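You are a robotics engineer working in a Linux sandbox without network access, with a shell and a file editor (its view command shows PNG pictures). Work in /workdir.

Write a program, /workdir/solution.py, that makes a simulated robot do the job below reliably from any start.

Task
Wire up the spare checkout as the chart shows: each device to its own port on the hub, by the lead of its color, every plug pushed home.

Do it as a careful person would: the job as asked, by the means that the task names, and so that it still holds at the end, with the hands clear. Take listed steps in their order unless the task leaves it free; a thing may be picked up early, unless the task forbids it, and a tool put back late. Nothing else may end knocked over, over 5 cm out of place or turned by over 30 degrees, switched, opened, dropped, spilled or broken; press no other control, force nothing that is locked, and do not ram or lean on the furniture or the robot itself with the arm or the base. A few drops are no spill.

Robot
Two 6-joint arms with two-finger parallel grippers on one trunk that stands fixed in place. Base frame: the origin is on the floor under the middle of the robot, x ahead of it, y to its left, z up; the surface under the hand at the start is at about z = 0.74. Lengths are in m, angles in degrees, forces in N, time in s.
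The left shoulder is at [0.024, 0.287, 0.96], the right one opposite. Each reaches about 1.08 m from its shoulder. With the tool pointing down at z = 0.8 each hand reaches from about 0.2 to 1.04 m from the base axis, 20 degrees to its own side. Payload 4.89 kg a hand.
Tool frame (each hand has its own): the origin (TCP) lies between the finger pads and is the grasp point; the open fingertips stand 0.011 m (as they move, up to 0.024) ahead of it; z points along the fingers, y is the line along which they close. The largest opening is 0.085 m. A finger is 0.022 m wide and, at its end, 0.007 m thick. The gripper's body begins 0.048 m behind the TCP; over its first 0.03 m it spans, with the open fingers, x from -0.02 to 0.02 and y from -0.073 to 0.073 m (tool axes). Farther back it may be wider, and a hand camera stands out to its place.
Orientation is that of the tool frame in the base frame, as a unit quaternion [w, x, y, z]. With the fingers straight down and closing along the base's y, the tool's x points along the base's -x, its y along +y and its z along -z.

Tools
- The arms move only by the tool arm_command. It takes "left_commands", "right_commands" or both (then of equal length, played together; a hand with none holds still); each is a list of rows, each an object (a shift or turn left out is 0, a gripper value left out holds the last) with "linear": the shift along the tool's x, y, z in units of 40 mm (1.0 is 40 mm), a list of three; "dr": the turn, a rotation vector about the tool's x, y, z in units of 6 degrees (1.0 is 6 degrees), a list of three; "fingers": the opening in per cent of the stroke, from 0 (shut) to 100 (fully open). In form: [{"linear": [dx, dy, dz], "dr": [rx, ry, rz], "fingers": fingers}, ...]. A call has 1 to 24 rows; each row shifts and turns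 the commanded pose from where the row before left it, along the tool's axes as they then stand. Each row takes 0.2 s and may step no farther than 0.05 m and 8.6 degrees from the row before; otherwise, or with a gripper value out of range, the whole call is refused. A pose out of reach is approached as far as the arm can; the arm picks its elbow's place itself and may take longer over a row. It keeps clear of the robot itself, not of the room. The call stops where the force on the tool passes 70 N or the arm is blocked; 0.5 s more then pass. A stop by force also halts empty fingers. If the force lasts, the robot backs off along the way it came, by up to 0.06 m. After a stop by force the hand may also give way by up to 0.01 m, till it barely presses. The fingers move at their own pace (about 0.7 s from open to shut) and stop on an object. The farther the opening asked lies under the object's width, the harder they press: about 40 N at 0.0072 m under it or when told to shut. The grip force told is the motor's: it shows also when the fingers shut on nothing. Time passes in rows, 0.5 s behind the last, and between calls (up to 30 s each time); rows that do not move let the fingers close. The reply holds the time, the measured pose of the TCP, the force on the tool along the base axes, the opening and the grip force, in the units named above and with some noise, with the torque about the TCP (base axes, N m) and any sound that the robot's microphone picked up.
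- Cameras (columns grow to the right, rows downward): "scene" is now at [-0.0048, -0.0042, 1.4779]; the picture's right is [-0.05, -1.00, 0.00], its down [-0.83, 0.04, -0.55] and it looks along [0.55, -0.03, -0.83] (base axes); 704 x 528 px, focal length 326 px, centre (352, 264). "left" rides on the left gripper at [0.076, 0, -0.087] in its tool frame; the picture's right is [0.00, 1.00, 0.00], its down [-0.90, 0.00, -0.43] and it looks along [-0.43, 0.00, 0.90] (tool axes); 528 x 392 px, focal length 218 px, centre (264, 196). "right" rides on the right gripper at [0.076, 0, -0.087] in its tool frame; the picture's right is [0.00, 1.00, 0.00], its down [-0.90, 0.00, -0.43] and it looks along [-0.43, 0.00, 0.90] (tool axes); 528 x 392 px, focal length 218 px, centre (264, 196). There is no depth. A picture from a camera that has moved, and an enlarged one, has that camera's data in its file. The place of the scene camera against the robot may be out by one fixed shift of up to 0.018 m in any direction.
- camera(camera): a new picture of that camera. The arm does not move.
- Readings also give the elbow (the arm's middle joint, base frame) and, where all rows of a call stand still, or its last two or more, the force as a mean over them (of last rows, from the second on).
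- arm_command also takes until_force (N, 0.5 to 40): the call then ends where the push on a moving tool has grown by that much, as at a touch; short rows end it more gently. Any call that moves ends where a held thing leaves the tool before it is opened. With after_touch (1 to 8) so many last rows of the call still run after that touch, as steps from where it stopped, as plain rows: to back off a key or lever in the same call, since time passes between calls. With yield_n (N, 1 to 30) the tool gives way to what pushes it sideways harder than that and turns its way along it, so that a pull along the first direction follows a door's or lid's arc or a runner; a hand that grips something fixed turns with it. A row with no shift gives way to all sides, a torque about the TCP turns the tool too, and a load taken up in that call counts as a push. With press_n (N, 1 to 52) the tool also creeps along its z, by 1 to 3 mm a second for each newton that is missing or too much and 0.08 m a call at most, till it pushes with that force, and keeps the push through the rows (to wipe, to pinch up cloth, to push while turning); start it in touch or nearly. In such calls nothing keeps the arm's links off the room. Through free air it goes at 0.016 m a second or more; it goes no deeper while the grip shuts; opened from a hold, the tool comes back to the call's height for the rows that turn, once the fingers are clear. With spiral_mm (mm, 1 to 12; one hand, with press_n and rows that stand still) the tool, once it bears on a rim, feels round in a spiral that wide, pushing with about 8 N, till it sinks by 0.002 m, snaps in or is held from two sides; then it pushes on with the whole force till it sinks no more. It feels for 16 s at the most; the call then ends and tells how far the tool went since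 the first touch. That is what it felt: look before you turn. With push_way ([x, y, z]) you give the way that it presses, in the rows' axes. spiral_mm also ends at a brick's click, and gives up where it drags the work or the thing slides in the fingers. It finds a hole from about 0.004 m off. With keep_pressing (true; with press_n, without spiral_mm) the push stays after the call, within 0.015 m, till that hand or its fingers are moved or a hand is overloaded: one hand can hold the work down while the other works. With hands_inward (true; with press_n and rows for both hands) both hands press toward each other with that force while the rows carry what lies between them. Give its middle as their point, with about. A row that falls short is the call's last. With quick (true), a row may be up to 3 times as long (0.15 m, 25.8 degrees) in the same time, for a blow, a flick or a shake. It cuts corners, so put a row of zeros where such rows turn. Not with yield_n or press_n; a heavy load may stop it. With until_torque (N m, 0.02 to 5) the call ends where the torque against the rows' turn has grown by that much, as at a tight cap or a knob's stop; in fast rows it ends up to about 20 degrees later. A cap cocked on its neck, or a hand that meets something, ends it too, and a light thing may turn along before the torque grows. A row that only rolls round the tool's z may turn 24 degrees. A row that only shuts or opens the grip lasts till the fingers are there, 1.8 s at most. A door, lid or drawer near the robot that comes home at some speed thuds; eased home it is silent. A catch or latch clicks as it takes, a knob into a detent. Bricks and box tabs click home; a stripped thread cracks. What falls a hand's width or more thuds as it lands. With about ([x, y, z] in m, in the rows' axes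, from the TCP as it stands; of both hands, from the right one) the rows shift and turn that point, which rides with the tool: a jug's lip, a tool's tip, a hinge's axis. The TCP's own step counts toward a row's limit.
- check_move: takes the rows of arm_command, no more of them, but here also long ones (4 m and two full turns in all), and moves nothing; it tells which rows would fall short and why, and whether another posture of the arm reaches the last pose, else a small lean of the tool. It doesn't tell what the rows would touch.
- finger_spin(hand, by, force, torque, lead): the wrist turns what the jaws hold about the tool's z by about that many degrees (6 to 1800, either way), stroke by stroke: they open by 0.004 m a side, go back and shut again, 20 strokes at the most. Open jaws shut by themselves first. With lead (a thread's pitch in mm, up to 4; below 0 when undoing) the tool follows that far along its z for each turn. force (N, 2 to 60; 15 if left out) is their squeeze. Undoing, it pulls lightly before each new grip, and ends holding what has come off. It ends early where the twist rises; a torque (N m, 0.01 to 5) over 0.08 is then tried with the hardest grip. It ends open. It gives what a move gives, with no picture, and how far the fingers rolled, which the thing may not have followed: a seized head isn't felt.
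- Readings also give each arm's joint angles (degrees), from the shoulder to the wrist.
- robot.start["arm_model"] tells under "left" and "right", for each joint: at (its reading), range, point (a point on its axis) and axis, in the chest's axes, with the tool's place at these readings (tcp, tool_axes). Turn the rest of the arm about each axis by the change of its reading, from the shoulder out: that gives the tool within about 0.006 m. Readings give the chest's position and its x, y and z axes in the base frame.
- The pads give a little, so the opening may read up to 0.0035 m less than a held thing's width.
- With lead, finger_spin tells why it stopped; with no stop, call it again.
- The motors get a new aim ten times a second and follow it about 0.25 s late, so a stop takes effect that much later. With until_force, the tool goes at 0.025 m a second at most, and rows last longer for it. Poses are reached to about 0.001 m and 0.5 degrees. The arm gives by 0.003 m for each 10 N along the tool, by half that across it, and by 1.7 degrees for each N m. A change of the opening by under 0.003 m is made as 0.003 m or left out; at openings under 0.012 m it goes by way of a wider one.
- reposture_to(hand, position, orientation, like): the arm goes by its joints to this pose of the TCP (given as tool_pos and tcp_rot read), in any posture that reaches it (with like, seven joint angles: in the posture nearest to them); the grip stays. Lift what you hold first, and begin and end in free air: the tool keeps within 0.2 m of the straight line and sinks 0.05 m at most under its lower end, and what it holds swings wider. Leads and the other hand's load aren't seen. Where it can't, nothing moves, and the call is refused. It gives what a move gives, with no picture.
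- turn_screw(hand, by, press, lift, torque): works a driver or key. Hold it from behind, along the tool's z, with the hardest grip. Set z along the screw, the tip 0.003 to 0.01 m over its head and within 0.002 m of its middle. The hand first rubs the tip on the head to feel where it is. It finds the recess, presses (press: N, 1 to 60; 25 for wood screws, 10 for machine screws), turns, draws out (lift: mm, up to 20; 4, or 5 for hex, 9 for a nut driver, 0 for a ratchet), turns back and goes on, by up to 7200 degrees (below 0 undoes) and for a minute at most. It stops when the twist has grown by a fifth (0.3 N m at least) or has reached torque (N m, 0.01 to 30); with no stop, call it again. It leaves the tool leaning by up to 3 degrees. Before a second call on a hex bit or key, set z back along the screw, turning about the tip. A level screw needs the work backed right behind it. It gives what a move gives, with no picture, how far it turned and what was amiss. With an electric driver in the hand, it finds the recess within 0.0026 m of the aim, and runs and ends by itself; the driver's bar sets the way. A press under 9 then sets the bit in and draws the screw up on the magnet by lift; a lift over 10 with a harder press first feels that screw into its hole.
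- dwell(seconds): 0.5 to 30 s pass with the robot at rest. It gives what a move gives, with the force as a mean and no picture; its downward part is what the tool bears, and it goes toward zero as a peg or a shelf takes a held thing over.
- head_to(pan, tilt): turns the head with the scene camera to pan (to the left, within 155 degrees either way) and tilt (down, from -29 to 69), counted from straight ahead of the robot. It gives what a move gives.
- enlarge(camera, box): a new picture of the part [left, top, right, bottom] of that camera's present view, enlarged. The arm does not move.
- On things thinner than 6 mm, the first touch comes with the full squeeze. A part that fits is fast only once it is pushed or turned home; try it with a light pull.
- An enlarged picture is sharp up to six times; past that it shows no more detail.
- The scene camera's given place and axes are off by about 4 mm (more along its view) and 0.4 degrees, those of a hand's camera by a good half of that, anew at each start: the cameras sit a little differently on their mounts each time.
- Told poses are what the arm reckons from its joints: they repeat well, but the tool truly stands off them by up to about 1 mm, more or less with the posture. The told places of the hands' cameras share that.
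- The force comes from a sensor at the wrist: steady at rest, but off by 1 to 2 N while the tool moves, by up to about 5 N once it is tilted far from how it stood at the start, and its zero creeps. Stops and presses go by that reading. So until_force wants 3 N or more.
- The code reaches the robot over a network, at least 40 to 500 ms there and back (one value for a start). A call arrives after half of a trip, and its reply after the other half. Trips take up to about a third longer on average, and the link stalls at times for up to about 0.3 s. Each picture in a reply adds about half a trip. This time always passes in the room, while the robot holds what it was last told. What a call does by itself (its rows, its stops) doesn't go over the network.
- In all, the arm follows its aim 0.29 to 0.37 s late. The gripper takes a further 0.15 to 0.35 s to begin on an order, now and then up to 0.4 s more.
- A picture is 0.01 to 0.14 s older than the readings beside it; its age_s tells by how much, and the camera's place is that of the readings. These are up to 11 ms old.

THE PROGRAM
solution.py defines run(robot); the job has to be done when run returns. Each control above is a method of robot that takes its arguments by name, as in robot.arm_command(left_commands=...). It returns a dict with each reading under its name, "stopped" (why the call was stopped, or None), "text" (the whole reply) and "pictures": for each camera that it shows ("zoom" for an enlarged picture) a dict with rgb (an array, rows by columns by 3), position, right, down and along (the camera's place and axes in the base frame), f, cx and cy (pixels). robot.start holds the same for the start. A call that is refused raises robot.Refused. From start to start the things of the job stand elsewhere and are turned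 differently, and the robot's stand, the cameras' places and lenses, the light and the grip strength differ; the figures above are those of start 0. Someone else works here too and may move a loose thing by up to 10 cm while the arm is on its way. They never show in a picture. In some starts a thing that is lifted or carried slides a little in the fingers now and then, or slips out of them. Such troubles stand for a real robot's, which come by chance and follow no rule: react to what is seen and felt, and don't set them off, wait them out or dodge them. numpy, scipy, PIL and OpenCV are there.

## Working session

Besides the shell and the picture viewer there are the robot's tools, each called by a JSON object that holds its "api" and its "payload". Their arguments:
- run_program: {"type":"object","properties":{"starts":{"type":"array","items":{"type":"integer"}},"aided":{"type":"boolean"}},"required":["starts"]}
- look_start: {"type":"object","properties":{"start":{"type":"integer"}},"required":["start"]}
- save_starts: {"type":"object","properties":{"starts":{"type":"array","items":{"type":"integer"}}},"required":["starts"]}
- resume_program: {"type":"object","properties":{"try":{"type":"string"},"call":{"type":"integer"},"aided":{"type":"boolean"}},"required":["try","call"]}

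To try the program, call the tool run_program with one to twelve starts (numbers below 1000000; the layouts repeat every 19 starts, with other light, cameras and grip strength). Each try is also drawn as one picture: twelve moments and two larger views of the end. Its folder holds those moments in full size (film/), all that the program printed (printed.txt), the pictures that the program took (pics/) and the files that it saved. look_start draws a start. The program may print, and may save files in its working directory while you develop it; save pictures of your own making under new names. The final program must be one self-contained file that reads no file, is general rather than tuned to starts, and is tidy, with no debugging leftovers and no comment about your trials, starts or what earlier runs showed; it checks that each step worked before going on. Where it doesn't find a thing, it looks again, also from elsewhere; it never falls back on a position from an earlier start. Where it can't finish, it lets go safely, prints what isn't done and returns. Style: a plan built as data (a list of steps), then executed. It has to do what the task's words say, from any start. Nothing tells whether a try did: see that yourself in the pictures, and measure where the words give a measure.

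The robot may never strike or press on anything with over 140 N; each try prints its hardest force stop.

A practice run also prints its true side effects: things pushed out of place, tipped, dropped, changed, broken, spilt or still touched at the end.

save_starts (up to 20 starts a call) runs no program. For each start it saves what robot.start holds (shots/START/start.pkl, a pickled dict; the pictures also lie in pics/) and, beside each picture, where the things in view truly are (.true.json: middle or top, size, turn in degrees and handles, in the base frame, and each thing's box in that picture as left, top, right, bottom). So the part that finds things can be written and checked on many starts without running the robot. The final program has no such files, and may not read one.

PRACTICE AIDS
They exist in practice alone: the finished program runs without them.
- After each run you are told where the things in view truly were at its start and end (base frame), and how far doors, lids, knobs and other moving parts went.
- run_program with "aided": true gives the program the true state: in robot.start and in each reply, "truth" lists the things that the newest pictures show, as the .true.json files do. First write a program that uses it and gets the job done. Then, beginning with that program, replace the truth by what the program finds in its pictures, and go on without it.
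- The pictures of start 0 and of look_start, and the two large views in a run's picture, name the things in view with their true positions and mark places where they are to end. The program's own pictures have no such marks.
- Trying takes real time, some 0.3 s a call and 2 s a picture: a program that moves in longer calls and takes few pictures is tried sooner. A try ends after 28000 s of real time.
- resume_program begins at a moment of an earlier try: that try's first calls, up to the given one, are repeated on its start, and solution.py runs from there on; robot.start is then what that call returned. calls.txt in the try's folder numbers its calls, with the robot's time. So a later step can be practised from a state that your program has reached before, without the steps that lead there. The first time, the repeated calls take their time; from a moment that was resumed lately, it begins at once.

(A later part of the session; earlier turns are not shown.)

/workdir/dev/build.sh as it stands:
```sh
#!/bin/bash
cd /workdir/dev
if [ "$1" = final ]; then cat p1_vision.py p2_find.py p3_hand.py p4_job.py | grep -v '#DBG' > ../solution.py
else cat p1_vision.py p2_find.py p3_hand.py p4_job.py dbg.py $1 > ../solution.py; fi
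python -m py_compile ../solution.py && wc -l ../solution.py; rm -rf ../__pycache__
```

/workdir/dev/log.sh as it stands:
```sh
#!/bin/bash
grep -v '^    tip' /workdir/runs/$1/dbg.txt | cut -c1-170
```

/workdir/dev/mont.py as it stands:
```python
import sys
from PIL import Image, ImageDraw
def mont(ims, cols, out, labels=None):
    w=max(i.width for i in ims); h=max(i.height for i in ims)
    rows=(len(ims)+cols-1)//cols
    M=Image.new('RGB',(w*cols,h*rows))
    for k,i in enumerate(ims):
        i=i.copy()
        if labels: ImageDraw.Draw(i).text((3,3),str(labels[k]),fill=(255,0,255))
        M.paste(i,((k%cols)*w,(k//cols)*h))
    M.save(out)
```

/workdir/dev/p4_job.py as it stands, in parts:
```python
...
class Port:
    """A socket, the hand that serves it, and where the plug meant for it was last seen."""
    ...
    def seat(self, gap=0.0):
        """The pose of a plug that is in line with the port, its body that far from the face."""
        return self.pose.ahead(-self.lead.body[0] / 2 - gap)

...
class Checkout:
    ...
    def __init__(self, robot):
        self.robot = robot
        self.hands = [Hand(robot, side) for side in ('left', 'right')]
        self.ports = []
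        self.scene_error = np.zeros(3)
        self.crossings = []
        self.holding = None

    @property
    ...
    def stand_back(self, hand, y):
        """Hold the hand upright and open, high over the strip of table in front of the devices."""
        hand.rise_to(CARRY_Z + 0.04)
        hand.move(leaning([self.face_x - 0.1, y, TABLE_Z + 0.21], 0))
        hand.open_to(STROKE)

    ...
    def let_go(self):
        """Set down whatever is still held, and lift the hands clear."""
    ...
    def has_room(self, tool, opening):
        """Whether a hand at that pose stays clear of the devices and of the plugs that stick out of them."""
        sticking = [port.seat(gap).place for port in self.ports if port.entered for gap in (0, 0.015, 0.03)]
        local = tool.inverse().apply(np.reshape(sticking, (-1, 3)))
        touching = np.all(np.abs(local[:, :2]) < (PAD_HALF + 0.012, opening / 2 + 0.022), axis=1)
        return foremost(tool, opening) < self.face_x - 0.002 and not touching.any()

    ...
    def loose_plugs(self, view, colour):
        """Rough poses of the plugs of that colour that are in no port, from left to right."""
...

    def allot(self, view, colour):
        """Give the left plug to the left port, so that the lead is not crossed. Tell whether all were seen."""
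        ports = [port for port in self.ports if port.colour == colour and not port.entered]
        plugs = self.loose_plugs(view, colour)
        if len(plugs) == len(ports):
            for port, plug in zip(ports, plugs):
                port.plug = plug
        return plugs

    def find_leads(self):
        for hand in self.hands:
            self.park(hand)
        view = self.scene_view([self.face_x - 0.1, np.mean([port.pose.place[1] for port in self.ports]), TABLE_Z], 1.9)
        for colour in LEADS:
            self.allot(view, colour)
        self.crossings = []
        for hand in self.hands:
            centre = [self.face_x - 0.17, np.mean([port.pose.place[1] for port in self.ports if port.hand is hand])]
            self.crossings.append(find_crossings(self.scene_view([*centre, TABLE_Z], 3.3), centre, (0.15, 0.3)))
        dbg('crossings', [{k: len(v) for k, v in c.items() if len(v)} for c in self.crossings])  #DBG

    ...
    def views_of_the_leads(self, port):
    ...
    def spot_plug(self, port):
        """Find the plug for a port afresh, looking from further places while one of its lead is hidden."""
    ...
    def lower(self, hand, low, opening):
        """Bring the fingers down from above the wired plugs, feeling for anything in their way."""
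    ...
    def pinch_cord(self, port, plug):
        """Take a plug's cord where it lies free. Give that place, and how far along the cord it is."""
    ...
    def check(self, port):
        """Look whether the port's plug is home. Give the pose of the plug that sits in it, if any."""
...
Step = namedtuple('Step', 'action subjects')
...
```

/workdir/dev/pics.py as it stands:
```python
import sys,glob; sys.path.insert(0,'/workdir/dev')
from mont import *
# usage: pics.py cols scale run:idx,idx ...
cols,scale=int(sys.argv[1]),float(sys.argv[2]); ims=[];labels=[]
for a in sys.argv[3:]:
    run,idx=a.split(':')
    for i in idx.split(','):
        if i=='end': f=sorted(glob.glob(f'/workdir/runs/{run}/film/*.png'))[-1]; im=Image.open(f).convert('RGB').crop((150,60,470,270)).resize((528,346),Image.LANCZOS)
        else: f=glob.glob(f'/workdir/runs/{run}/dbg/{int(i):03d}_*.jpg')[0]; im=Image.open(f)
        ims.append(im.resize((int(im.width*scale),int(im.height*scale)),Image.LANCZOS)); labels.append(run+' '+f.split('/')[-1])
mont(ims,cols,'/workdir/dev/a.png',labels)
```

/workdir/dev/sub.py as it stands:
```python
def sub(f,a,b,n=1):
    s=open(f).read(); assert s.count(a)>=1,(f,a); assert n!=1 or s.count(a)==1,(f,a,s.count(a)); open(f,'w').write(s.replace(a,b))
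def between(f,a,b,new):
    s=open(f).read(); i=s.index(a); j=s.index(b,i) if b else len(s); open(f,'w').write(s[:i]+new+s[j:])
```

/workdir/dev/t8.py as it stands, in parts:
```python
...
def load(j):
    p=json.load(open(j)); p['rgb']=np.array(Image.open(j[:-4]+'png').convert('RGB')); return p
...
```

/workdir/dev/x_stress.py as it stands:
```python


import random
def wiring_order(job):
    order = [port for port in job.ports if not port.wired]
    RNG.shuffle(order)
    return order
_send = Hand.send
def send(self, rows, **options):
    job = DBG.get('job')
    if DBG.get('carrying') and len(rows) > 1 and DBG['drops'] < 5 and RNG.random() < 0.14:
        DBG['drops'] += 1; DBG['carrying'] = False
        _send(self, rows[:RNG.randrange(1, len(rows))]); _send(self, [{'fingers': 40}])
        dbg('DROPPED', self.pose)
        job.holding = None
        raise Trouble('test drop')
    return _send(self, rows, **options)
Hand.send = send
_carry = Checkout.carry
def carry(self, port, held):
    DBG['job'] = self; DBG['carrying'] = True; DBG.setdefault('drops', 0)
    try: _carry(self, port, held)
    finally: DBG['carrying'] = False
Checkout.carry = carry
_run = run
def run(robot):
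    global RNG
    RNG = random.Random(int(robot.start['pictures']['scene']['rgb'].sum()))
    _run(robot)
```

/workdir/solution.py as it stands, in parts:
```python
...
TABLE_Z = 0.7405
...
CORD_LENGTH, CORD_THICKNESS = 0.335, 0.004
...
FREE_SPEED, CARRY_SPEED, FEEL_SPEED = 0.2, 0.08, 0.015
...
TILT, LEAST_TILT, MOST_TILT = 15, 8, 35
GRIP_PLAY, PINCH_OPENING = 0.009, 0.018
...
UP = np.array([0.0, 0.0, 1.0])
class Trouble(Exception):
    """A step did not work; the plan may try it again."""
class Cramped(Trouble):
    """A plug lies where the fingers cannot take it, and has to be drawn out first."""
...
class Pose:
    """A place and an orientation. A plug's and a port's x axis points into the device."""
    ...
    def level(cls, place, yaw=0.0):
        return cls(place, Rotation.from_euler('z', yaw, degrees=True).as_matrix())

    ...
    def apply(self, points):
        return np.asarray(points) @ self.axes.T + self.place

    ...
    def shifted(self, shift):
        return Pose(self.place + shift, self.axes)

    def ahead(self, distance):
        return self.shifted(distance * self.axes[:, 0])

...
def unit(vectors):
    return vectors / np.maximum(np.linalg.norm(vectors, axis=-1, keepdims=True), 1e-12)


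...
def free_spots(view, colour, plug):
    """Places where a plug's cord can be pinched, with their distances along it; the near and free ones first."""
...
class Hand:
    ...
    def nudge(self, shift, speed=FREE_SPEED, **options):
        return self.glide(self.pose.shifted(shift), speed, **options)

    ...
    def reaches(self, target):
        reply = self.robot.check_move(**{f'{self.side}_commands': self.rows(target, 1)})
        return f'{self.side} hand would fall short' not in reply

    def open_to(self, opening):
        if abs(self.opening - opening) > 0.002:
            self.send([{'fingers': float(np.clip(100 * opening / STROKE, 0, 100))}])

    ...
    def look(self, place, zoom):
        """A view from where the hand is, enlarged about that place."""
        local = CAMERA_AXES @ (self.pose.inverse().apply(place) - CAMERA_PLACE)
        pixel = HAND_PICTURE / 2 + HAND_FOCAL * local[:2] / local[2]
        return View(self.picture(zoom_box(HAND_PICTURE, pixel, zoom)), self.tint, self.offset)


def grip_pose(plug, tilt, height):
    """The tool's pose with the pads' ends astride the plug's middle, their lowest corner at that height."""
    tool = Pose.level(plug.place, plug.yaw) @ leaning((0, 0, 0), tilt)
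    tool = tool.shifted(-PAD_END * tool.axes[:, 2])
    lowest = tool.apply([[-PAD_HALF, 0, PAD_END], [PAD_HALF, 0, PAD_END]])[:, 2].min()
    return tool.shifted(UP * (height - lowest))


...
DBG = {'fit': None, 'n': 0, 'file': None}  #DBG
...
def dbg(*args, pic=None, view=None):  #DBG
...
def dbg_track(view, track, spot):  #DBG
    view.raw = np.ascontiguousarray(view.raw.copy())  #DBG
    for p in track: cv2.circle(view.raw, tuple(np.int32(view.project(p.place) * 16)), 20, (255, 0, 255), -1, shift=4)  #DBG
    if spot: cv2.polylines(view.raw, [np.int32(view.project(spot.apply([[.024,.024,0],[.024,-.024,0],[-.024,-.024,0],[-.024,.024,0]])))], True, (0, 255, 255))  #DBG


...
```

```bash
cd /workdir; dev/log.sh 018_start81 | grep -v 'ease\|heard\|  down\|in hand\|^port\|calibrate\|measure\|  shut' | cut -c1-150 | sed -n 1,175p
```

```text
STEP park left 4
STEP park right 4
STEP find_ports 4
STEP find_leads 4
  loose green (([481.5 164.4 746.5 | 0.0 0.0 -15.0] 0.9761) ([455.5 62.4 746.5 | 0.0 0.0 -15.0] 0.9662))
  loose blue (([428.5 -21.3 746.5 | 0.0 0.0 -22.5] 0.9186) ([379.5 -112.3 746.5 | 0.0 0.0 -22.5] 0.7811))
  loose yellow (([465.5 -143.1 747.5 | 0.0 0.0 -22.5] 0.985) ([502.5 -43.1 747.5 | 0.0 0.0 -15.0] 0.9796))
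  loose red (([466.5 -311.5 746.5 | 0.0 0.0 -7.5] 0.9679) ([479.5 -208.5 746.5 | 0.0 0.0 -7.5] 0.963))
crossings ({('blue', 'yellow'): 6, ('yellow', 'blue'): 23} {('blue', 'yellow'): 4, ('yellow', 'blue'): 17})
STEP connect the green port of the device 4
  loose green (([458.5 62.4 746.5 | 0.0 0.0 -15.0] 0.9392) ([486.5 162.4 746.5 | 0.0 0.0 -15.0] 0.8906))
 <11>
examine green [484.1 163.4 745.4 | 0.2 -0.6 -15.7] 1 0 <12>
DROPPED [477.1 165.5 803.6 | 179.8 15.8 164.3]
TROUBLE test drop
STEP connect the green port of the device 3
  loose green (([458.5 62.4 746.5 | 0.0 0.0 -15.0] 0.9162) ([487.5 159.4 746.5 | 0.0 0.0 -15.0] 0.9119))
 <14>
examine green [485.1 160.4 745.2 | 0.0 -0.6 -17.0] 1 0 <15>
DROPPED [478.9 162.3 799.5 | -179.4 15.8 163.2]
TROUBLE test drop
STEP connect the green port of the device 2
  loose green (([458.5 63.4 746.5 | 0.0 0.0 -15.0] 0.9111) ([488.5 157.4 746.5 | 0.0 0.0 -15.0] 0.8952))
 <17>
examine green [486.2 157.9 745.2 | 0.0 -0.9 -17.4] 1 0 <18>
DROPPED [480.9 160.7 778.8 | -180.0 15.9 162.6]
TROUBLE test drop
STEP connect the green port of the device 1
  loose green (([458.5 62.4 746.5 | 0.0 0.0 -15.0] 0.9159) ([491.5 161.4 746.5 | 0.0 0.0 -15.0] 0.9138))
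 <20>
examine green [488.1 162.7 745.3 | -0.2 -0.6 -14.1] 1 0 <21>
DROPPED [482.3 164.4 782.0 | 179.9 16.0 165.7]
TROUBLE test drop
STEP connect the red port of the hub 4
  loose red (([481.5 -206.5 746.5 | 0.0 0.0 -7.5] 0.9468) ([467.5 -310.5 746.5 | 0.0 0.0 -7.5] 0.9428))
 <23>
examine red [479.6 -206.6 746.0 | 0.1 -0.0 -7.9] 1 0 <24>
DROPPED [474.2 -191.5 815.3 | -179.9 15.1 173.4]
TROUBLE test drop
STEP connect the red port of the hub 3
  loose red (([467.5 -310.5 746.5 | 0.0 0.0 -7.5] 0.9467) ([486.5 -196.5 746.5 | 0.0 0.0 -7.5] 0.9382))
 <26>
examine red [484.9 -194.9 746.2 | -0.1 0.0 -5.5] 1 0 <27>
  in port the red port of the hub [0.29 0.18 0.04 -0.05 0.02 0.57] 0.9545 <30>
STEP connect the yellow port of the hub 4
  loose yellow (([467.5 -142.1 747.5 | 0.0 0.0 -22.5] 0.9852) ([503.5 -45.1 747.5 | 0.0 0.0 -22.5] 0.9637))
 <31>
examine yellow [502.5 -43.2 747.4 | -0.1 0.2 -20.6] 1 0 <32>
  in port the yellow port of the hub [0.44 0.05 0.02 -0.43 -0.08 0.15] 0.9433 <35>
STEP connect the yellow port of the device 4
  loose yellow (([467.5 -142.1 747.5 | 0.0 0.0 -22.5] 0.9685))
 <36>
examine yellow [466.4 -141.0 747.0 | -0.1 0.1 -20.7] 1 0 <37>
  in port the yellow port of the device [0.29 0.09 0.05 0.06 -0.55 0.03] 0.8873 <40>
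STEP connect the blue port of the hub 4
  loose blue (([429.5 -21.3 746.5 | 0.0 0.0 -30.0] 0.8199))
 <41>
  loose blue (([430.5 -21.3 746.5 | 0.0 0.0 -30.0] 0.9085))
 <42>
  loose blue (([430.5 -20.3 746.5 | 0.0 0.0 -22.5] 0.7926))
 <43>
  loose blue (([427.5 -22.3 746.5 | 0.0 0.0 -30.0] 0.9453))
 <44>
examine blue [428.6 -20.1 746.2 | 0.1 0.8 -28.4] 1 0 <45>
  in port the blue port of the hub [0.26 -0.01 0.01 0.02 -0.86 0.12] 0.951 <48>
STEP connect the green port of the hub 4
  loose green (([458.5 62.4 746.5 | 0.0 0.0 -15.0] 0.926) ([491.5 161.4 746.5 | 0.0 0.0 -15.0] 0.9155))
 <49>
examine green [456.5 63.0 745.2 | -0.0 -0.3 -15.6] 1 0 <50>
  in port the green port of the hub [0.26 0.38 0.01 -0.13 -0.24 0.12] 0.9444 <53>
STEP connect the blue port of the device 4
  loose blue ()
 <54>
  loose blue (([390.5 -116.3 746.5 | 0.0 0.0 -30.0] 0.5933))
 <55>
examine blue [389.2 -115.2 746.2 | 0.5 0.6 -25.7] 0.8021 0.2955 <56>
TROUBLE another cord lies on the blue plug
STEP draw_out the blue port of the device 1
  loose blue ()
 <57>
  loose blue ()
 <58>
  loose blue ()
 <59>
  loose blue ()
 <60>
TROUBLE no loose blue plug is to be seen
STEP connect the blue port of the device 3
  loose blue ()
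 <61>
  loose blue ()
 <62>
  loose blue ()
 <63>
  loose blue ()
 <64>
TROUBLE no loose blue plug is to be seen
STEP connect the blue port of the device 2
  loose blue ()
 <65>
  loose blue ()
 <66>
  loose blue ()
 <67>
  loose blue ()
 <68>
TROUBLE no loose blue plug is to be seen
STEP connect the blue port of the device 1
  loose blue ()
 <69>
  loose blue ()
 <70>
  loose blue ()
 <71>
  loose blue ()
 <72>
TROUBLE no loose blue plug is to be seen
STEP connect the red port of the device 4
  loose red (([469.5 -307.5 746.5 | 0.0 0.0 -45.0] 0.9366))
 <73>
examine red [468.4 -305.5 746.4 | -0.4 0.2 -43.1] 1 0 <74>
  in port the red port of the device [0.19 0.31 -0.02 0.29 0.62 0.41] 0.9167 <77>
STEP check the green port of the device 4
  in port the green port of the device [-4.00 -0.00 0.00 0.00 0.00 0.00] 0 <78>
  in port the green port of the device [-4.00 -0.00 0.00 0.00 0.00 0.00] 0 <79>
  in port the green port of the device [-4.00 -0.00 0.00 0.00 0.00 0.00] 0 <80>
STEP check the blue port of the device 4
  in port the blue port of the device [-4.00 0.00 0.00 0.00 0.00 0.00] 0 <81>
  in port the blue port of the device [-4.00 0.00 0.00 0.00 0.00 0.00] 0 <82>
  in port the blue port of the device [-2.23 0.00 0.00 0.02 0.12 -0.07] 0 <83>
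STEP check the green port of the hub 4
  in port the green port of the hub [0.12 0.31 0.02 0.01 -0.42 0.25] 0.9804 <84>
STEP check the blue port of the hub 4
  in port the blue port of the hub [0.03 -0.14 0.05 -0.11 -1.23 -0.04] 0.9904 <85>
STEP check the yellow port of the hub 4
  in port the yellow port of the hub [-0.20 -0.02 0.02 -0.19 -0.27 0.19] 0.9901 <86>
STEP check the red port of the hub 4
  in port the red port of the hub [0.20 -0.11 0.04 -0.10 -0.26 0.44] 0.9727 <87>
STEP check the yellow port of the device 4
  in port the yellow port of the device [-0.11 0.24 0.01 0.03 -0.42 -0.01] 0.9802 <88>
STEP check the red port of the device 4
  in port the red port of the device [0.47 0.28 0.04 0.41 0.20 0.43] 0.982 <89>
STEP connect the blue port of the device 4
  loose blue (([390.5 -119.3 746.5 | 0.0 0.0 -37.5] 0.7204))
 <90>
examine blue [389.9 -119.0 746.2 | -0.3 0.5 -39.7] 0.8854 0.09266 <91>
TROUBLE another cord lies on the blue plug
STEP draw_out the blue port of the device 1
  loose blue (([391.5 -119.3 746.5 | 0.0 0.0 -37.5] 0.7048))
 <92>
  spot [348.7 -83.3 742.5 | 0.0 0.0 -43.5] 0.056 <93>
  stopped: stopped in row 16 (left hand): the force on the tool changed by as much as was asked; the commanded pose now l [348.2 -83.6 764.5 | 179.8 -
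  pinch 0.0029 [0.20 0.10 0.20]
  pull 0.056 [-0.77 0.64 -0.00]
  stopped: stopped in row 6 (left hand): the force on the tool changed by as much as was asked; the commanded pose now li [306.0 -47.9 765.9 | 179.8 -
STEP connect the blue port of the device 3
  loose blue (([345.5 -95.3 746.5 | 0.0 0.0 -60.0] 0.8637))
 <94>
examine blue [345.3 -96.0 745.7 | -0.3 -0.1 -62.4] 0.9904 0 <95>
  in port the blue port of the device [0.51 0.32 0.05 0.03 0.03 0.36] 0.9441 <98>
STEP connect the green port of the device 4
  loose green (([528.5 168.4 746.5 | 0.0 0.0 22.5] 0.948))
 <99>
examine green [525.9 168.3 744.6 | -2.4 -0.8 23.9] 0.9877 0 <100>
TROUBLE the hand has no room at the green plug
STEP draw_out the green port of the device 1
  loose green (([527.5 168.4 746.5 | 0.0 0.0 22.5] 0.9553))
 <101>
  spot [453.9 137.3 742.5 | 0.0 0.0 19.5] 0.08 <102>
  stopped: stopped in row 16 (left hand): the force on the tool changed by as much as was asked; the commanded pose now l [454.3 137.5 768.1 | -180.0 
  pinch 0.0026 [1.30 -0.30 1.30]
  pull 0.08 [-0.92 -0.39 -0.00]
  stopped: stopped in row 4 (left hand): the force on the tool changed by as much as was asked; the commanded pose now li [449.0 134.5 785.4 | -179.9 
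  stopped: stopped in row 7 (left hand): the force on the tool changed by as much as was asked; the commanded pose now li [450.5 135.7 772.6 | 180.0 0
STEP connect the green port of the device 3
```

```bash
cd /workdir; dev/log.sh 018_start81 | grep -v 'ease\|heard\|  down\|in hand\|^port\|calibrate\|measure\|  shut\|in port\|check' | cut -c1-100,130-170 | sed -n '146,205p'; python dev/pics.py 4 0.72 018_start81:54,55,56,60,94,99,100,102
```

```text
  stopped: stopped in row 4 (left hand): the force on the tool changed by as much as was asked; the 134.5 785.4 | -179.9 0.3 -160.4] [2.00 0.
  stopped: stopped in row 7 (left hand): the force on the tool changed by as much as was asked; the 135.7 772.6 | 180.0 0.5 -160.5] [4.10 0.3
STEP connect the green port of the device 3
  loose green (([521.5 175.4 746.5 | 0.0 0.0 30.0] 0.8954))
 <103>
examine green [519.2 174.6 744.8 | -1.1 -0.6 29.2] 1 0 <104>
TROUBLE the hand has no room at the green plug
STEP draw_out the green port of the device 1
  loose green (([522.5 175.4 746.5 | 0.0 0.0 30.0] 0.8881))
 <105>
  spot [473.4 148.7 742.5 | 0.0 0.0 26.0] 0.056 <106>
  stopped: stopped in row 16 (left hand): the force on the tool changed by as much as was asked; the148.7 772.2 | -179.7 0.3 -154.0] [0.80 0.
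TROUBLE something lies in the way of the fingers
STEP connect the green port of the device 2
  loose green (([522.5 174.4 746.5 | 0.0 0.0 30.0] 0.91))
 <107>
examine green [521.7 174.2 744.3 | -2.6 -0.9 30.6] 1 0 <108>
TROUBLE the hand has no room at the green plug
STEP draw_out the green port of the device 1
  loose green (([523.5 174.4 746.5 | 0.0 0.0 30.0] 0.9268))
 <109>
  spot [365.3 83.2 742.5 | 0.0 0.0 70.0] 0.188 <110>
  pinch 0.0032 [0.20 0.20 0.30]
  stopped: stopped in row 6 (left hand): the force on the tool changed by as much as was asked; the 81.8 764.7 | 179.8 0.1 -110.1] [-0.10 -0.
STEP connect the green port of the device 1
  loose green (([522.5 172.4 746.5 | 0.0 0.0 22.5] 0.9104))
 <111>
examine green [520.9 173.5 744.2 | -2.9 -0.9 26.6] 1 0 <112>
TROUBLE the hand has no room at the green plug
STEP connect the green port of the device 4
  loose green (([522.5 172.4 746.5 | 0.0 0.0 22.5] 0.9234))
 <123>
examine green [520.7 173.4 744.5 | -2.8 -0.7 26.4] 1 0 <124>
TROUBLE the hand has no room at the green plug
STEP draw_out the green port of the device 1
  loose green (([522.5 172.4 746.5 | 0.0 0.0 22.5] 0.9238))
 <125>
  spot [471.8 148.7 742.5 | 0.0 0.0 25.5] 0.056 <126>
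  stopped: stopped in row 16 (left hand): the force on the tool changed by as much as was asked; the147.9 770.8 | -179.7 0.3 -154.3] [0.90 -0
TROUBLE something lies in the way of the fingers
STEP connect the green port of the device 3
  loose green (([523.5 173.4 746.5 | 0.0 0.0 30.0] 0.9192))
 <127>
examine green [521.3 173.3 744.7 | -0.9 -0.6 28.7] 1 0 <128>
TROUBLE the hand has no room at the green plug
STEP draw_out the green port of the device 1
  loose green (([522.5 173.4 746.5 | 0.0 0.0 30.0] 0.9299))
 <129>
  spot [462.3 141.9 742.5 | 0.0 0.0 26.0] 0.068 <130>
  stopped: stopped in row 16 (left hand): the force on the tool changed by as much as was asked; the141.9 769.1 | 179.9 0.0 -153.9] [1.40 0.4
  pinch 0 [1.20 -0.30 1.20]
TROUBLE the fingers do not shut on the green cord alone
STEP connect the green port of the device 2
  loose green (([522.5 173.4 746.5 | 0.0 0.0 30.0] 0.9238))
 <131>
examine green [521.5 173.2 744.7 | -1.2 -0.7 28.7] 1 0 <132>
TROUBLE the hand has no room at the green plug
STEP draw_out the green port of the device 1
  loose green (([522.5 173.4 746.5 | 0.0 0.0 30.0] 0.9351))
 <133>
```

View /workdir/dev/a.png

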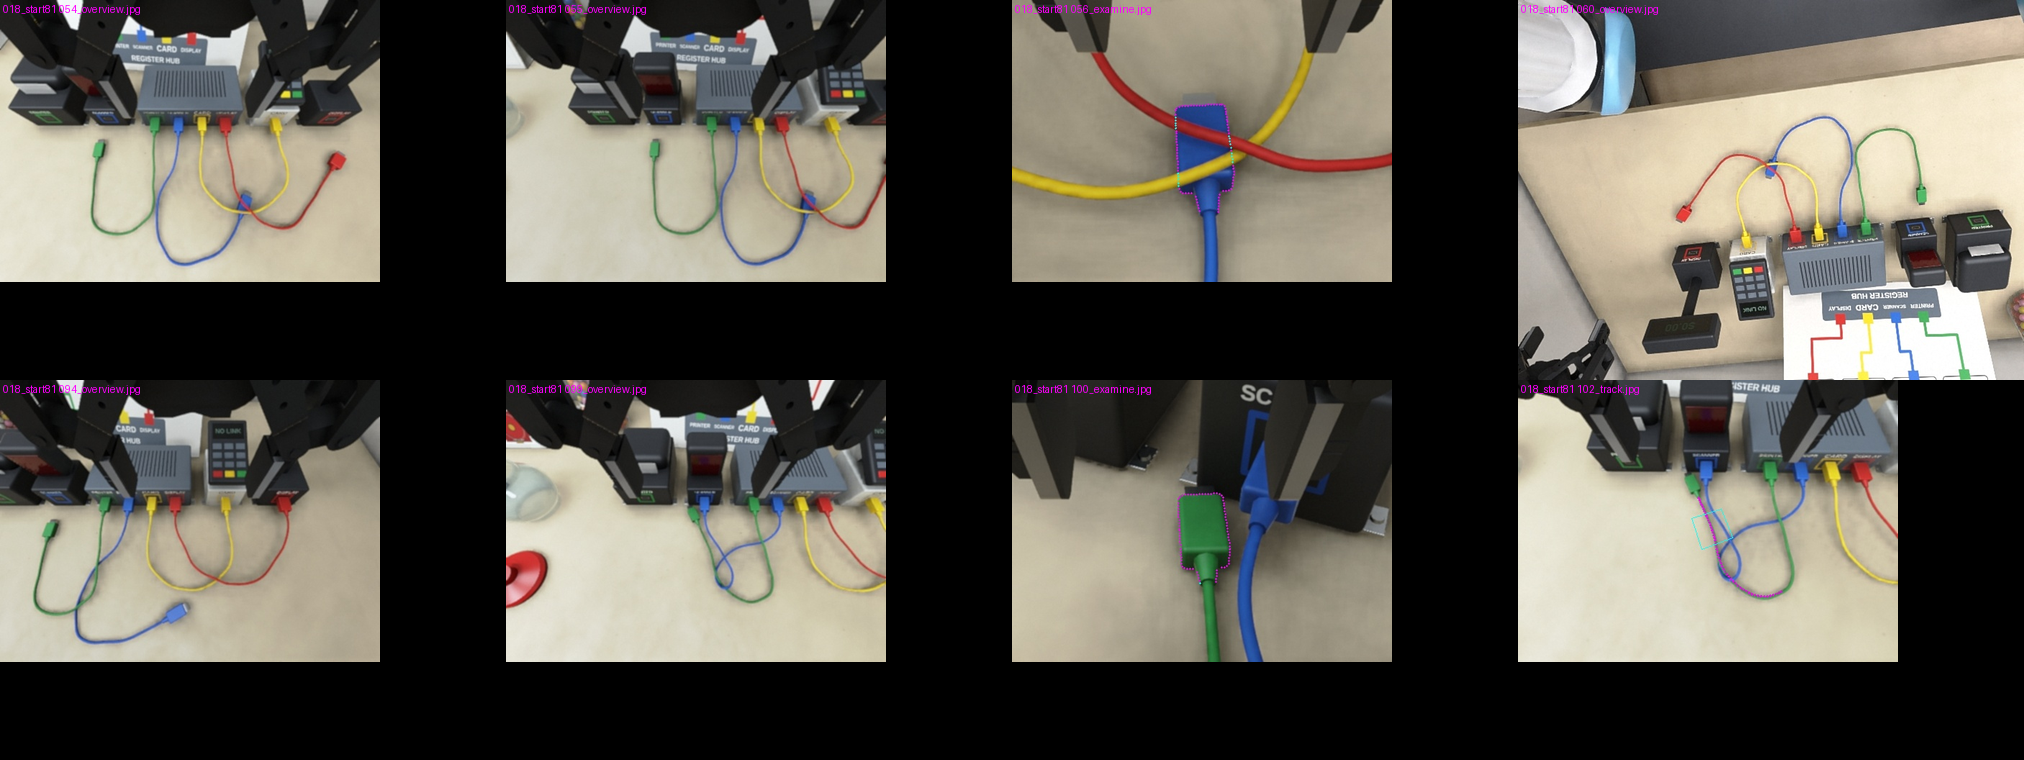

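```bash
cd /workdir/dev; grep -n "def spot_plug" -A38 p4_job.py; grep -n "def pinch_cord" -A46 p4_job.py; grep '^port\|^calibrate' ../runs/018_start81/dbg.txt | cut -c1-120; grep -n enlarge ../runs/018_start81/calls.txt | sed -n '96,110p' | tr '\n' ';'; python - <<'E'
import pickle,glob,numpy as np
from PIL import Image
p=pickle.load(open('/workdir/runs/018_start81/dbg/099.pkl','rb'))[0]['rgb']
fs=sorted(glob.glob('/workdir/runs/018_start81/pics/*_zoom.png'),key=lambda f:int(f.split('/')[-1].split('_')[0]))
for k,f in enumerate(fs):
    im=np.array(Image.open(f).convert('RGB'))
    if im.shape==p.shape and np.abs(im.astype(int)-p).mean()<0.5: print('\n',k+1,f)
E
```

```text
235:    def spot_plug(self, port):
236-        """Find the plug for a port afresh, looking from further places while one of its lead is hidden."""
237-        wanted, fallback = 1 + (not self.partner(port).entered), None
238-        for view in self.views_of_the_leads(port):
239-            plugs = self.allot(view, port.colour)
240-            dbg(None, pic='overview', view=view)  #DBG
241-            if len(plugs) == wanted:
242-                return port.plug
243-            fallback = plugs[0] if plugs else fallback
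244-        if fallback is None:
245-            raise Trouble(f'no loose {port.colour} plug is to be seen')
246-        return fallback
247-
248-    def examine(self, port, rough):
249-        """The exact pose of a lying plug, from just above it."""
250-        hand, colour = port.hand, port.colour
251-        yaw = rough.yaw if abs(rough.yaw) < 45 else 0
252-        above = Pose.level(np.minimum(rough.place, [self.face_x - 0.055, np.inf, np.inf]), yaw)
253-        poses = [grip_pose(above, tilt, HOVER_Z) for tilt in (TILT, LEAST_TILT, 0, -10, -20)]
254-        hover = next((pose for pose in poses if hand.reaches(pose)), None)
255-        if hover is None:
256-            raise Trouble(f'the {colour} plug is out of reach')
257-        hand.open_to(0.05)
258-        hand.move(hover)
259-        view = hand.look(rough.place, 3.2)
260-        guesses = find_plugs(view, colour, rough.place, (0.025, 0.025))
261-        if not guesses:
262-            dbg('examine failed', pic='examine', view=view)  #DBG
263-            raise Cramped(f'the {colour} plug does not lie flat where it was seen')
264-        plug, matched = fit_plug(view, colour, guesses[0][0], [0.005, 0.005, 0.002, 4, 4, 10], 0.005)
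265-        dbg('examine', colour, plug, matched, covered(view, colour, plug), pic='examine')  #DBG
266-        if matched < 0.6 or abs(plug.rise) > 20:
267-            raise Cramped(f'the {colour} plug does not lie flat')
268-        if covered(view, colour, plug) > 0.08:
269-            raise Cramped(f'another cord lies on the {colour} plug')
270-        return plug
271-
272-    # ------------------------------------------------------------ handling a plug
273-
437:    def pinch_cord(self, port, plug):
438-        """Take a plug's cord where it lies free. Give that place, and how far along the cord it is."""
439-        hand, behind = port.hand, plug.ahead(-0.07).place
440-        self.stand_back(hand, behind[1])
441-        view = hand.look(behind, 1.3)
442-        for spot, along in free_spots(view, port.colour, plug):
443-            poses = [grip_pose(spot, tilt, TABLE_Z) for tilt in (0, TILT)]
444-            on_table = spot.place[0] > self.edge_x + 0.005
445-            if on_table and all(self.has_room(pose, 0.04) for pose in poses) and hand.reaches(poses[0]):
446-                break
447-        else:
448-            dbg_track(view, DBG['track'], None); dbg('  no spot', pic='track', view=view)  #DBG
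449-            raise Trouble(f'the {port.colour} cord does not lie free anywhere')
450-        dbg_track(view, DBG['track'], spot); dbg('  spot', spot, along, pic='track', view=view)  #DBG
451-        self.lower(hand, poses[0], PINCH_OPENING)
452-        hand.nudge(UP * 0.0007)
453-        hand.open_to(0)
454-        self.holding = port
455-        dbg('  pinch', hand.opening, hand.force)  #DBG
456-        if not 0.0005 < hand.opening < CORD_THICKNESS + 0.001:
457-            raise Trouble(f'the fingers do not shut on the {port.colour} cord alone')
458-        return spot, along
459-
460-    def draw_out(self, port):
461-        """Pull a cramped plug by its cord till it lies where the cord lay free."""
462-        if port.entered:
463-            return
464-        hand, plug, partner = port.hand, self.spot_plug(port), self.partner(port)
465-        spot, along = self.pinch_cord(port, plug)
466-        hand.nudge(UP * 0.015, CARRY_SPEED)
467-        ways = [unit((spot.place - plug.place) * [1, 1, 0]), -spot.axes[:, 0]]
468-        for pull, way in itertools.product(np.arange(along, 0, -0.015), ways):
469-            end = hand.pose.shifted(pull * way)
470-            taut = partner.entered and np.linalg.norm(end.place - partner.seat().place) > CORD_LENGTH + 0.01 - along
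471-            on_table = plug.place[0] + pull * ways[0][0] > min(self.edge_x + 0.035, plug.place[0])
472-            if on_table and not taut and self.has_room(end, PINCH_OPENING) and hand.reaches(end):
473-                dbg('  pull', pull, way)  #DBG
474-                hand.glide(end, FEEL_SPEED, until_force=5)
475-                break
476-        self.let_go()
477-
478-    def check(self, port):
479-        """Look whether the port's plug is home. Give the pose of the plug that sits in it, if any."""
480-        sightings = (self.sight_in_port(self.view_of_port(port, back), port) for back in (0.065, 0.045, 0.09))
481-        plug = next((plug for plug in sightings if plug is not None), None)
482-        port.entered = plug is not None
483-        port.wired = port.entered and port.gap(plug) < SEATED_GAP
calibrate left [0.98 0.84 0.20] 0.9928 [1.08 1.03 0.90] <1>
port the green port of the device [547.3 264.7 773.0 | 0.0 0.0 -0.3] 1 <2>
port the blue port of the device [547.0 145.1 772.8 | 0.0 0.0 -0.3] 1 <3>
port the green port of the hub [547.5 48.2 772.5 | 0.0 0.0 -0.2] 1 <4>
port the blue port of the hub [547.4 2.2 772.3 | 0.0 -0.0 -0.2] 1 <5>
calibrate right [1.33 -0.95 1.77] 0.993 [1.10 1.02 0.88] <6>
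port the yellow port of the hub [547.7 -43.6 772.7 | 0.0 0.0 -0.2] 1 <7>
port the red port of the hub [547.8 -89.4 772.5 | 0.0 0.0 -0.2] 1 <8>
port the yellow port of the device [548.1 -188.6 772.2 | 0.0 0.0 -0.1] 1 <9>
port the red port of the device [547.6 -303.6 772.9 | 0.0 0.0 -0.2] 1 <10>
588:588 787.6 s enlarge;591:591 791.6 s enlarge;612:612 827.4 s enlarge;617:617 833.8 s enlarge;624:624 845.8 s enlarge;629:629 854.9 s enlarge;647:647 874.9 s enlarge;652:652 882.0 s enlarge;657:657 888.0 s enlarge;664:664 897.2 s enlarge;667:667 900.9 s enlarge;688:688 932.4 s enlarge;693:693 938.9 s enlarge;700:700 947.9 s enlarge;703:703 951.5 s enlarge;
 103 /workdir/runs/018_start81/pics/704_zoom.png
```

```bash
cd /workdir/dev; cp p4_job.py p4_job_v2.bak; python - <<'E'
from sub import *
f='p4_job.py'
between(f,"    def allot(self, view, colour):","    def find_leads",'''    def allot(self, view, colour):
        """Give the left plug to the left port, so that the lead is not crossed. Tell whether all were seen."""
        ports = [port for port in self.ports if port.colour == colour and not port.entered]
        plugs = self.loose_plugs(view, colour)
        if len(plugs) == 1:
            ports.sort(key=lambda port: np.linalg.norm((port.plug or port.pose).place - plugs[0].place))
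        for port, plug in zip(ports, plugs):
            port.plug = plug
        return len(plugs) == len(ports)

''')
between(f,"    def spot_plug(self, port):","    def examine",'''    def spot_plug(self, port):
        """Find the plug for a port afresh, looking from further places while one of its lead is hidden.

        One that stays hidden is to be looked for from close by, where it has just been seen.
        """
        for view in self.views_of_the_leads(port):
            dbg(None, pic='overview', view=view)  #DBG
            if self.allot(view, port.colour):
                break
        if port.plug is None:
            raise Trouble(f'no loose {port.colour} plug is to be seen')
        return port.plug

''')
sub(f,"""            raise Cramped(f'the {colour} plug does not lie flat')
""","""            raise Cramped(f'the {colour} plug does not lie flat')
        port.plug = plug
""")
between(f,"    def pinch_cord(self, port, plug):","    def check(self, port):",'''    def pulls(self, port, spot, along):
        """Shifts of a place on a cord that draw its plug away but not off the table, the best first."""
        plug, partner = port.plug, self.partner(port)
        away, found = (spot.place - plug.place) * [1, 1, 0], []
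        for length, turn in itertools.product(np.arange(along, 0.02, -0.015), range(-80, 81, 20)):
            shift = length * Pose.level((0, 0, 0), turn).apply(unit(away))
            drawn = np.linalg.norm(away + shift) - np.linalg.norm(away)
            on_table = plug.place[0] + drawn * unit(away + shift)[0] > min(self.edge_x + 0.035, plug.place[0])
            span, new_span = cdist([spot.place, spot.place + shift], [partner.seat().place])[:, 0]
            taut = partner.entered and new_span > max(span, CORD_LENGTH + 0.01 - along)
            if drawn > 0.015 and on_table and not taut:
                found.append((drawn, shift))
        return [shift for _, shift in sorted(found, key=lambda pull: -pull[0])]

    def choose_pull(self, port):
        """The tool's pose at a free place on a plug's cord, and its shift from there. New places come first."""
        hand, behind = port.hand, self.spot_plug(port).ahead(-0.07).place
        self.stand_back(hand, behind[1])
        view = hand.look(behind, 1.3)
        spots = free_spots(view, port.colour, port.plug)
        spots.sort(key=lambda spot: sum(np.linalg.norm(spot[0].place - place) < 0.02 for place in self.pinched))
        for spot, along in spots:
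            low = grip_pose(spot, 0, TABLE_Z)
            roomy = self.has_room(low, 0.04) and self.has_room(grip_pose(spot, TILT, TABLE_Z), 0.04)
            if roomy and spot.place[0] > self.edge_x + 0.005 and hand.reaches(low):
                for shift in self.pulls(port, spot, along):
                    if self.has_room(low.shifted(shift), PINCH_OPENING) and hand.reaches(low.shifted(shift)):
                        dbg_track(view, DBG['track'], spot); dbg('  spot', spot, along, 'pull', shift * 1e3, pic='track', view=view)  #DBG
                        self.pinched.append(spot.place)
                        return low, shift
        dbg_track(view, DBG['track'], None); dbg('  no spot', pic='track', view=view)  #DBG
        raise Trouble(f'the {port.colour} cord does not lie free anywhere')

    def draw_out(self, port):
        """Pull a cramped plug by its cord till it lies where the cord lay free."""
        if port.entered:
            return
        hand = port.hand
        low, shift = self.choose_pull(port)
        self.lower(hand, low, PINCH_OPENING)
        hand.nudge(UP * 0.0007)
        hand.open_to(0)
        self.holding = port
        dbg('  pinch', hand.opening, hand.force)  #DBG
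        if not 0.0005 < hand.opening < CORD_THICKNESS + 0.001:
            raise Trouble(f'the fingers do not shut on the {port.colour} cord alone')
        hand.nudge(UP * 0.015, CARRY_SPEED)
        hand.nudge(shift, FEEL_SPEED, until_force=5)
        self.let_go()

''')
sub(f,"""        self.crossings = []
        self.holding = None
""","""        self.crossings, self.pinched = [], []
        self.holding = None
""")
E
cat > x_resume.py <<'E'


ROWS = [('green','device',547.3,264.7,773.0,-0.3),('blue','device',547.0,145.1,772.8,-0.3),('green','hub',547.5,48.2,772.5,-0.2),('blue','hub',547.4,2.2,772.3,-0.2),
 ('yellow','hub',547.7,-43.6,772.7,-0.2),('red','hub',547.8,-89.4,772.5,-0.2),('yellow','device',548.1,-188.6,772.2,-0.1),('red','device',547.6,-303.6,772.9,-0.2)]
def setup(job):
    job.ports = [Port(c, o, Pose.level(np.array([x, y, z]) / 1e3, yaw), job.hands[k // 4]) for k, (c, o, x, y, z, yaw) in enumerate(ROWS)]
    for hand, off, tint in zip(job.hands, ([0.98, 0.84, 0.20], [1.33, -0.95, 1.77]), ([1.08, 1.03, 0.90], [1.10, 1.02, 0.88])):
        hand.offset, hand.tint = np.array(off) / 1e3, np.array(tint)
    for port in job.ports[1:]:
        port.entered = port.wired = True
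def search_plan(job): return [Step(setup, [job])]
def survey_plan(job): return []
E
./build.sh final; awk 'length>120' ../solution.py; ./build.sh x_resume.py
```

```text
1134 ../solution.py
1206 ../solution.py
```

{"api": "resume_program", "payload": {"try": "018_start81", "call": 652}}

```text
start 81: the program ran to its end; ended at 1096 s after 149 calls; force stops 0; side effects: none; picture: runs/019_start81/film.png
truly, at the start (base frame, m): green lead middle [0.366, 0.143, 0.743]; green plug middle [0.455, 0.064, 0.746], turned -105.0 degrees; green plug middle [0.483, 0.165, 0.746], turned -105.0 degrees; blue lead middle [0.309, -0.014, 0.743]; blue plug middle [0.379, -0.111, 0.746], turned -118.0 degrees; blue plug middle [0.428, -0.019, 0.746], turned -118.0 degrees; yellow lead middle [0.386, -0.055, 0.748]; yellow plug middle [0.503, -0.043, 0.747], turned -110.0 degrees; yellow plug middle [0.467, -0.141, 0.747], turned -110.0 degrees; red lead middle [0.365, -0.243, 0.743]; red plug middle [0.479, -0.206, 0.746], turned -98.0 degrees; red plug middle [0.465, -0.309, 0.746], turned -98.0 degrees; wiring chart middle [0.807, 0.06, 0.873], turned -96.0 degrees; gumball refill jar middle [0.828, 0.41, 0.815], turned -102.0 degrees; globe middle [0.548, 0.505, 0.788], turned 90.0 degrees
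truly, at the end (base frame, m): green lead middle [0.438, 0.155, 0.757]; green plug middle [0.532, 0.05, 0.772], turned -91.0 degrees; green plug middle [0.532, 0.265, 0.772], turned -90.0 degrees; blue lead middle [0.448, 0.09, 0.755]; blue plug middle [0.532, 0.145, 0.771], turned -87.0 degrees; blue plug middle [0.532, 0.003, 0.772], turned -91.0 degrees; yellow lead middle [0.431, -0.116, 0.758]; yellow plug middle [0.534, -0.043, 0.772], turned -90.0 degrees; yellow plug middle [0.535, -0.188, 0.772], turned -90.0 degrees; red lead middle [0.436, -0.195, 0.761]; red plug middle [0.532, -0.089, 0.772], turned -90.0 degrees; red plug middle [0.532, -0.303, 0.772], turned -91.0 degrees; machine lid middle [0.398, 0.48, 0.755], turned 90.0 degrees; globe middle [0.548, 0.505, 0.788], turned 90.0 degrees; lock knob middle [0.463, 0.61, 0.75], turned 90.0 degrees; sealing ring middle [0.343, 0.615, 0.746], turned 90.0 degrees
connect: the hand has no room at the green plug
connect: the hand has no room at the green plug
Done: all eight plugs are home.
```

```bash
cd /workdir; dev/log.sh 019_start81 | grep 'spot\|pinch\|TROUBLE\|examine' | cut -c1-150; dev/build.sh x_stress.py
```

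```text
examine green [526.0 168.2 744.4 | -2.3 -0.9 23.9] 0.9878 0 <2>
TROUBLE the hand has no room at the green plug
  spot [454.8 137.6 742.5 | 0.0 0.0 20.5] 0.08 pull [-73.80 -30.87 0.00] <4>
  pinch 0.0029 [1.20 -0.30 1.20]
examine green [521.4 170.7 744.2 | -3.2 -0.9 26.3] 0.9759 0 <6>
TROUBLE the hand has no room at the green plug
  spot [363.5 82.2 742.5 | 0.0 0.0 73.5] 0.188 pull [50.80 -149.61 0.00] <8>
  pinch 0.0032 [-0.20 -0.10 0.60]
examine green [489.1 95.6 747.3 | 1.8 8.0 52.9] 0.9902 0 <10>
1223 ../solution.py
```

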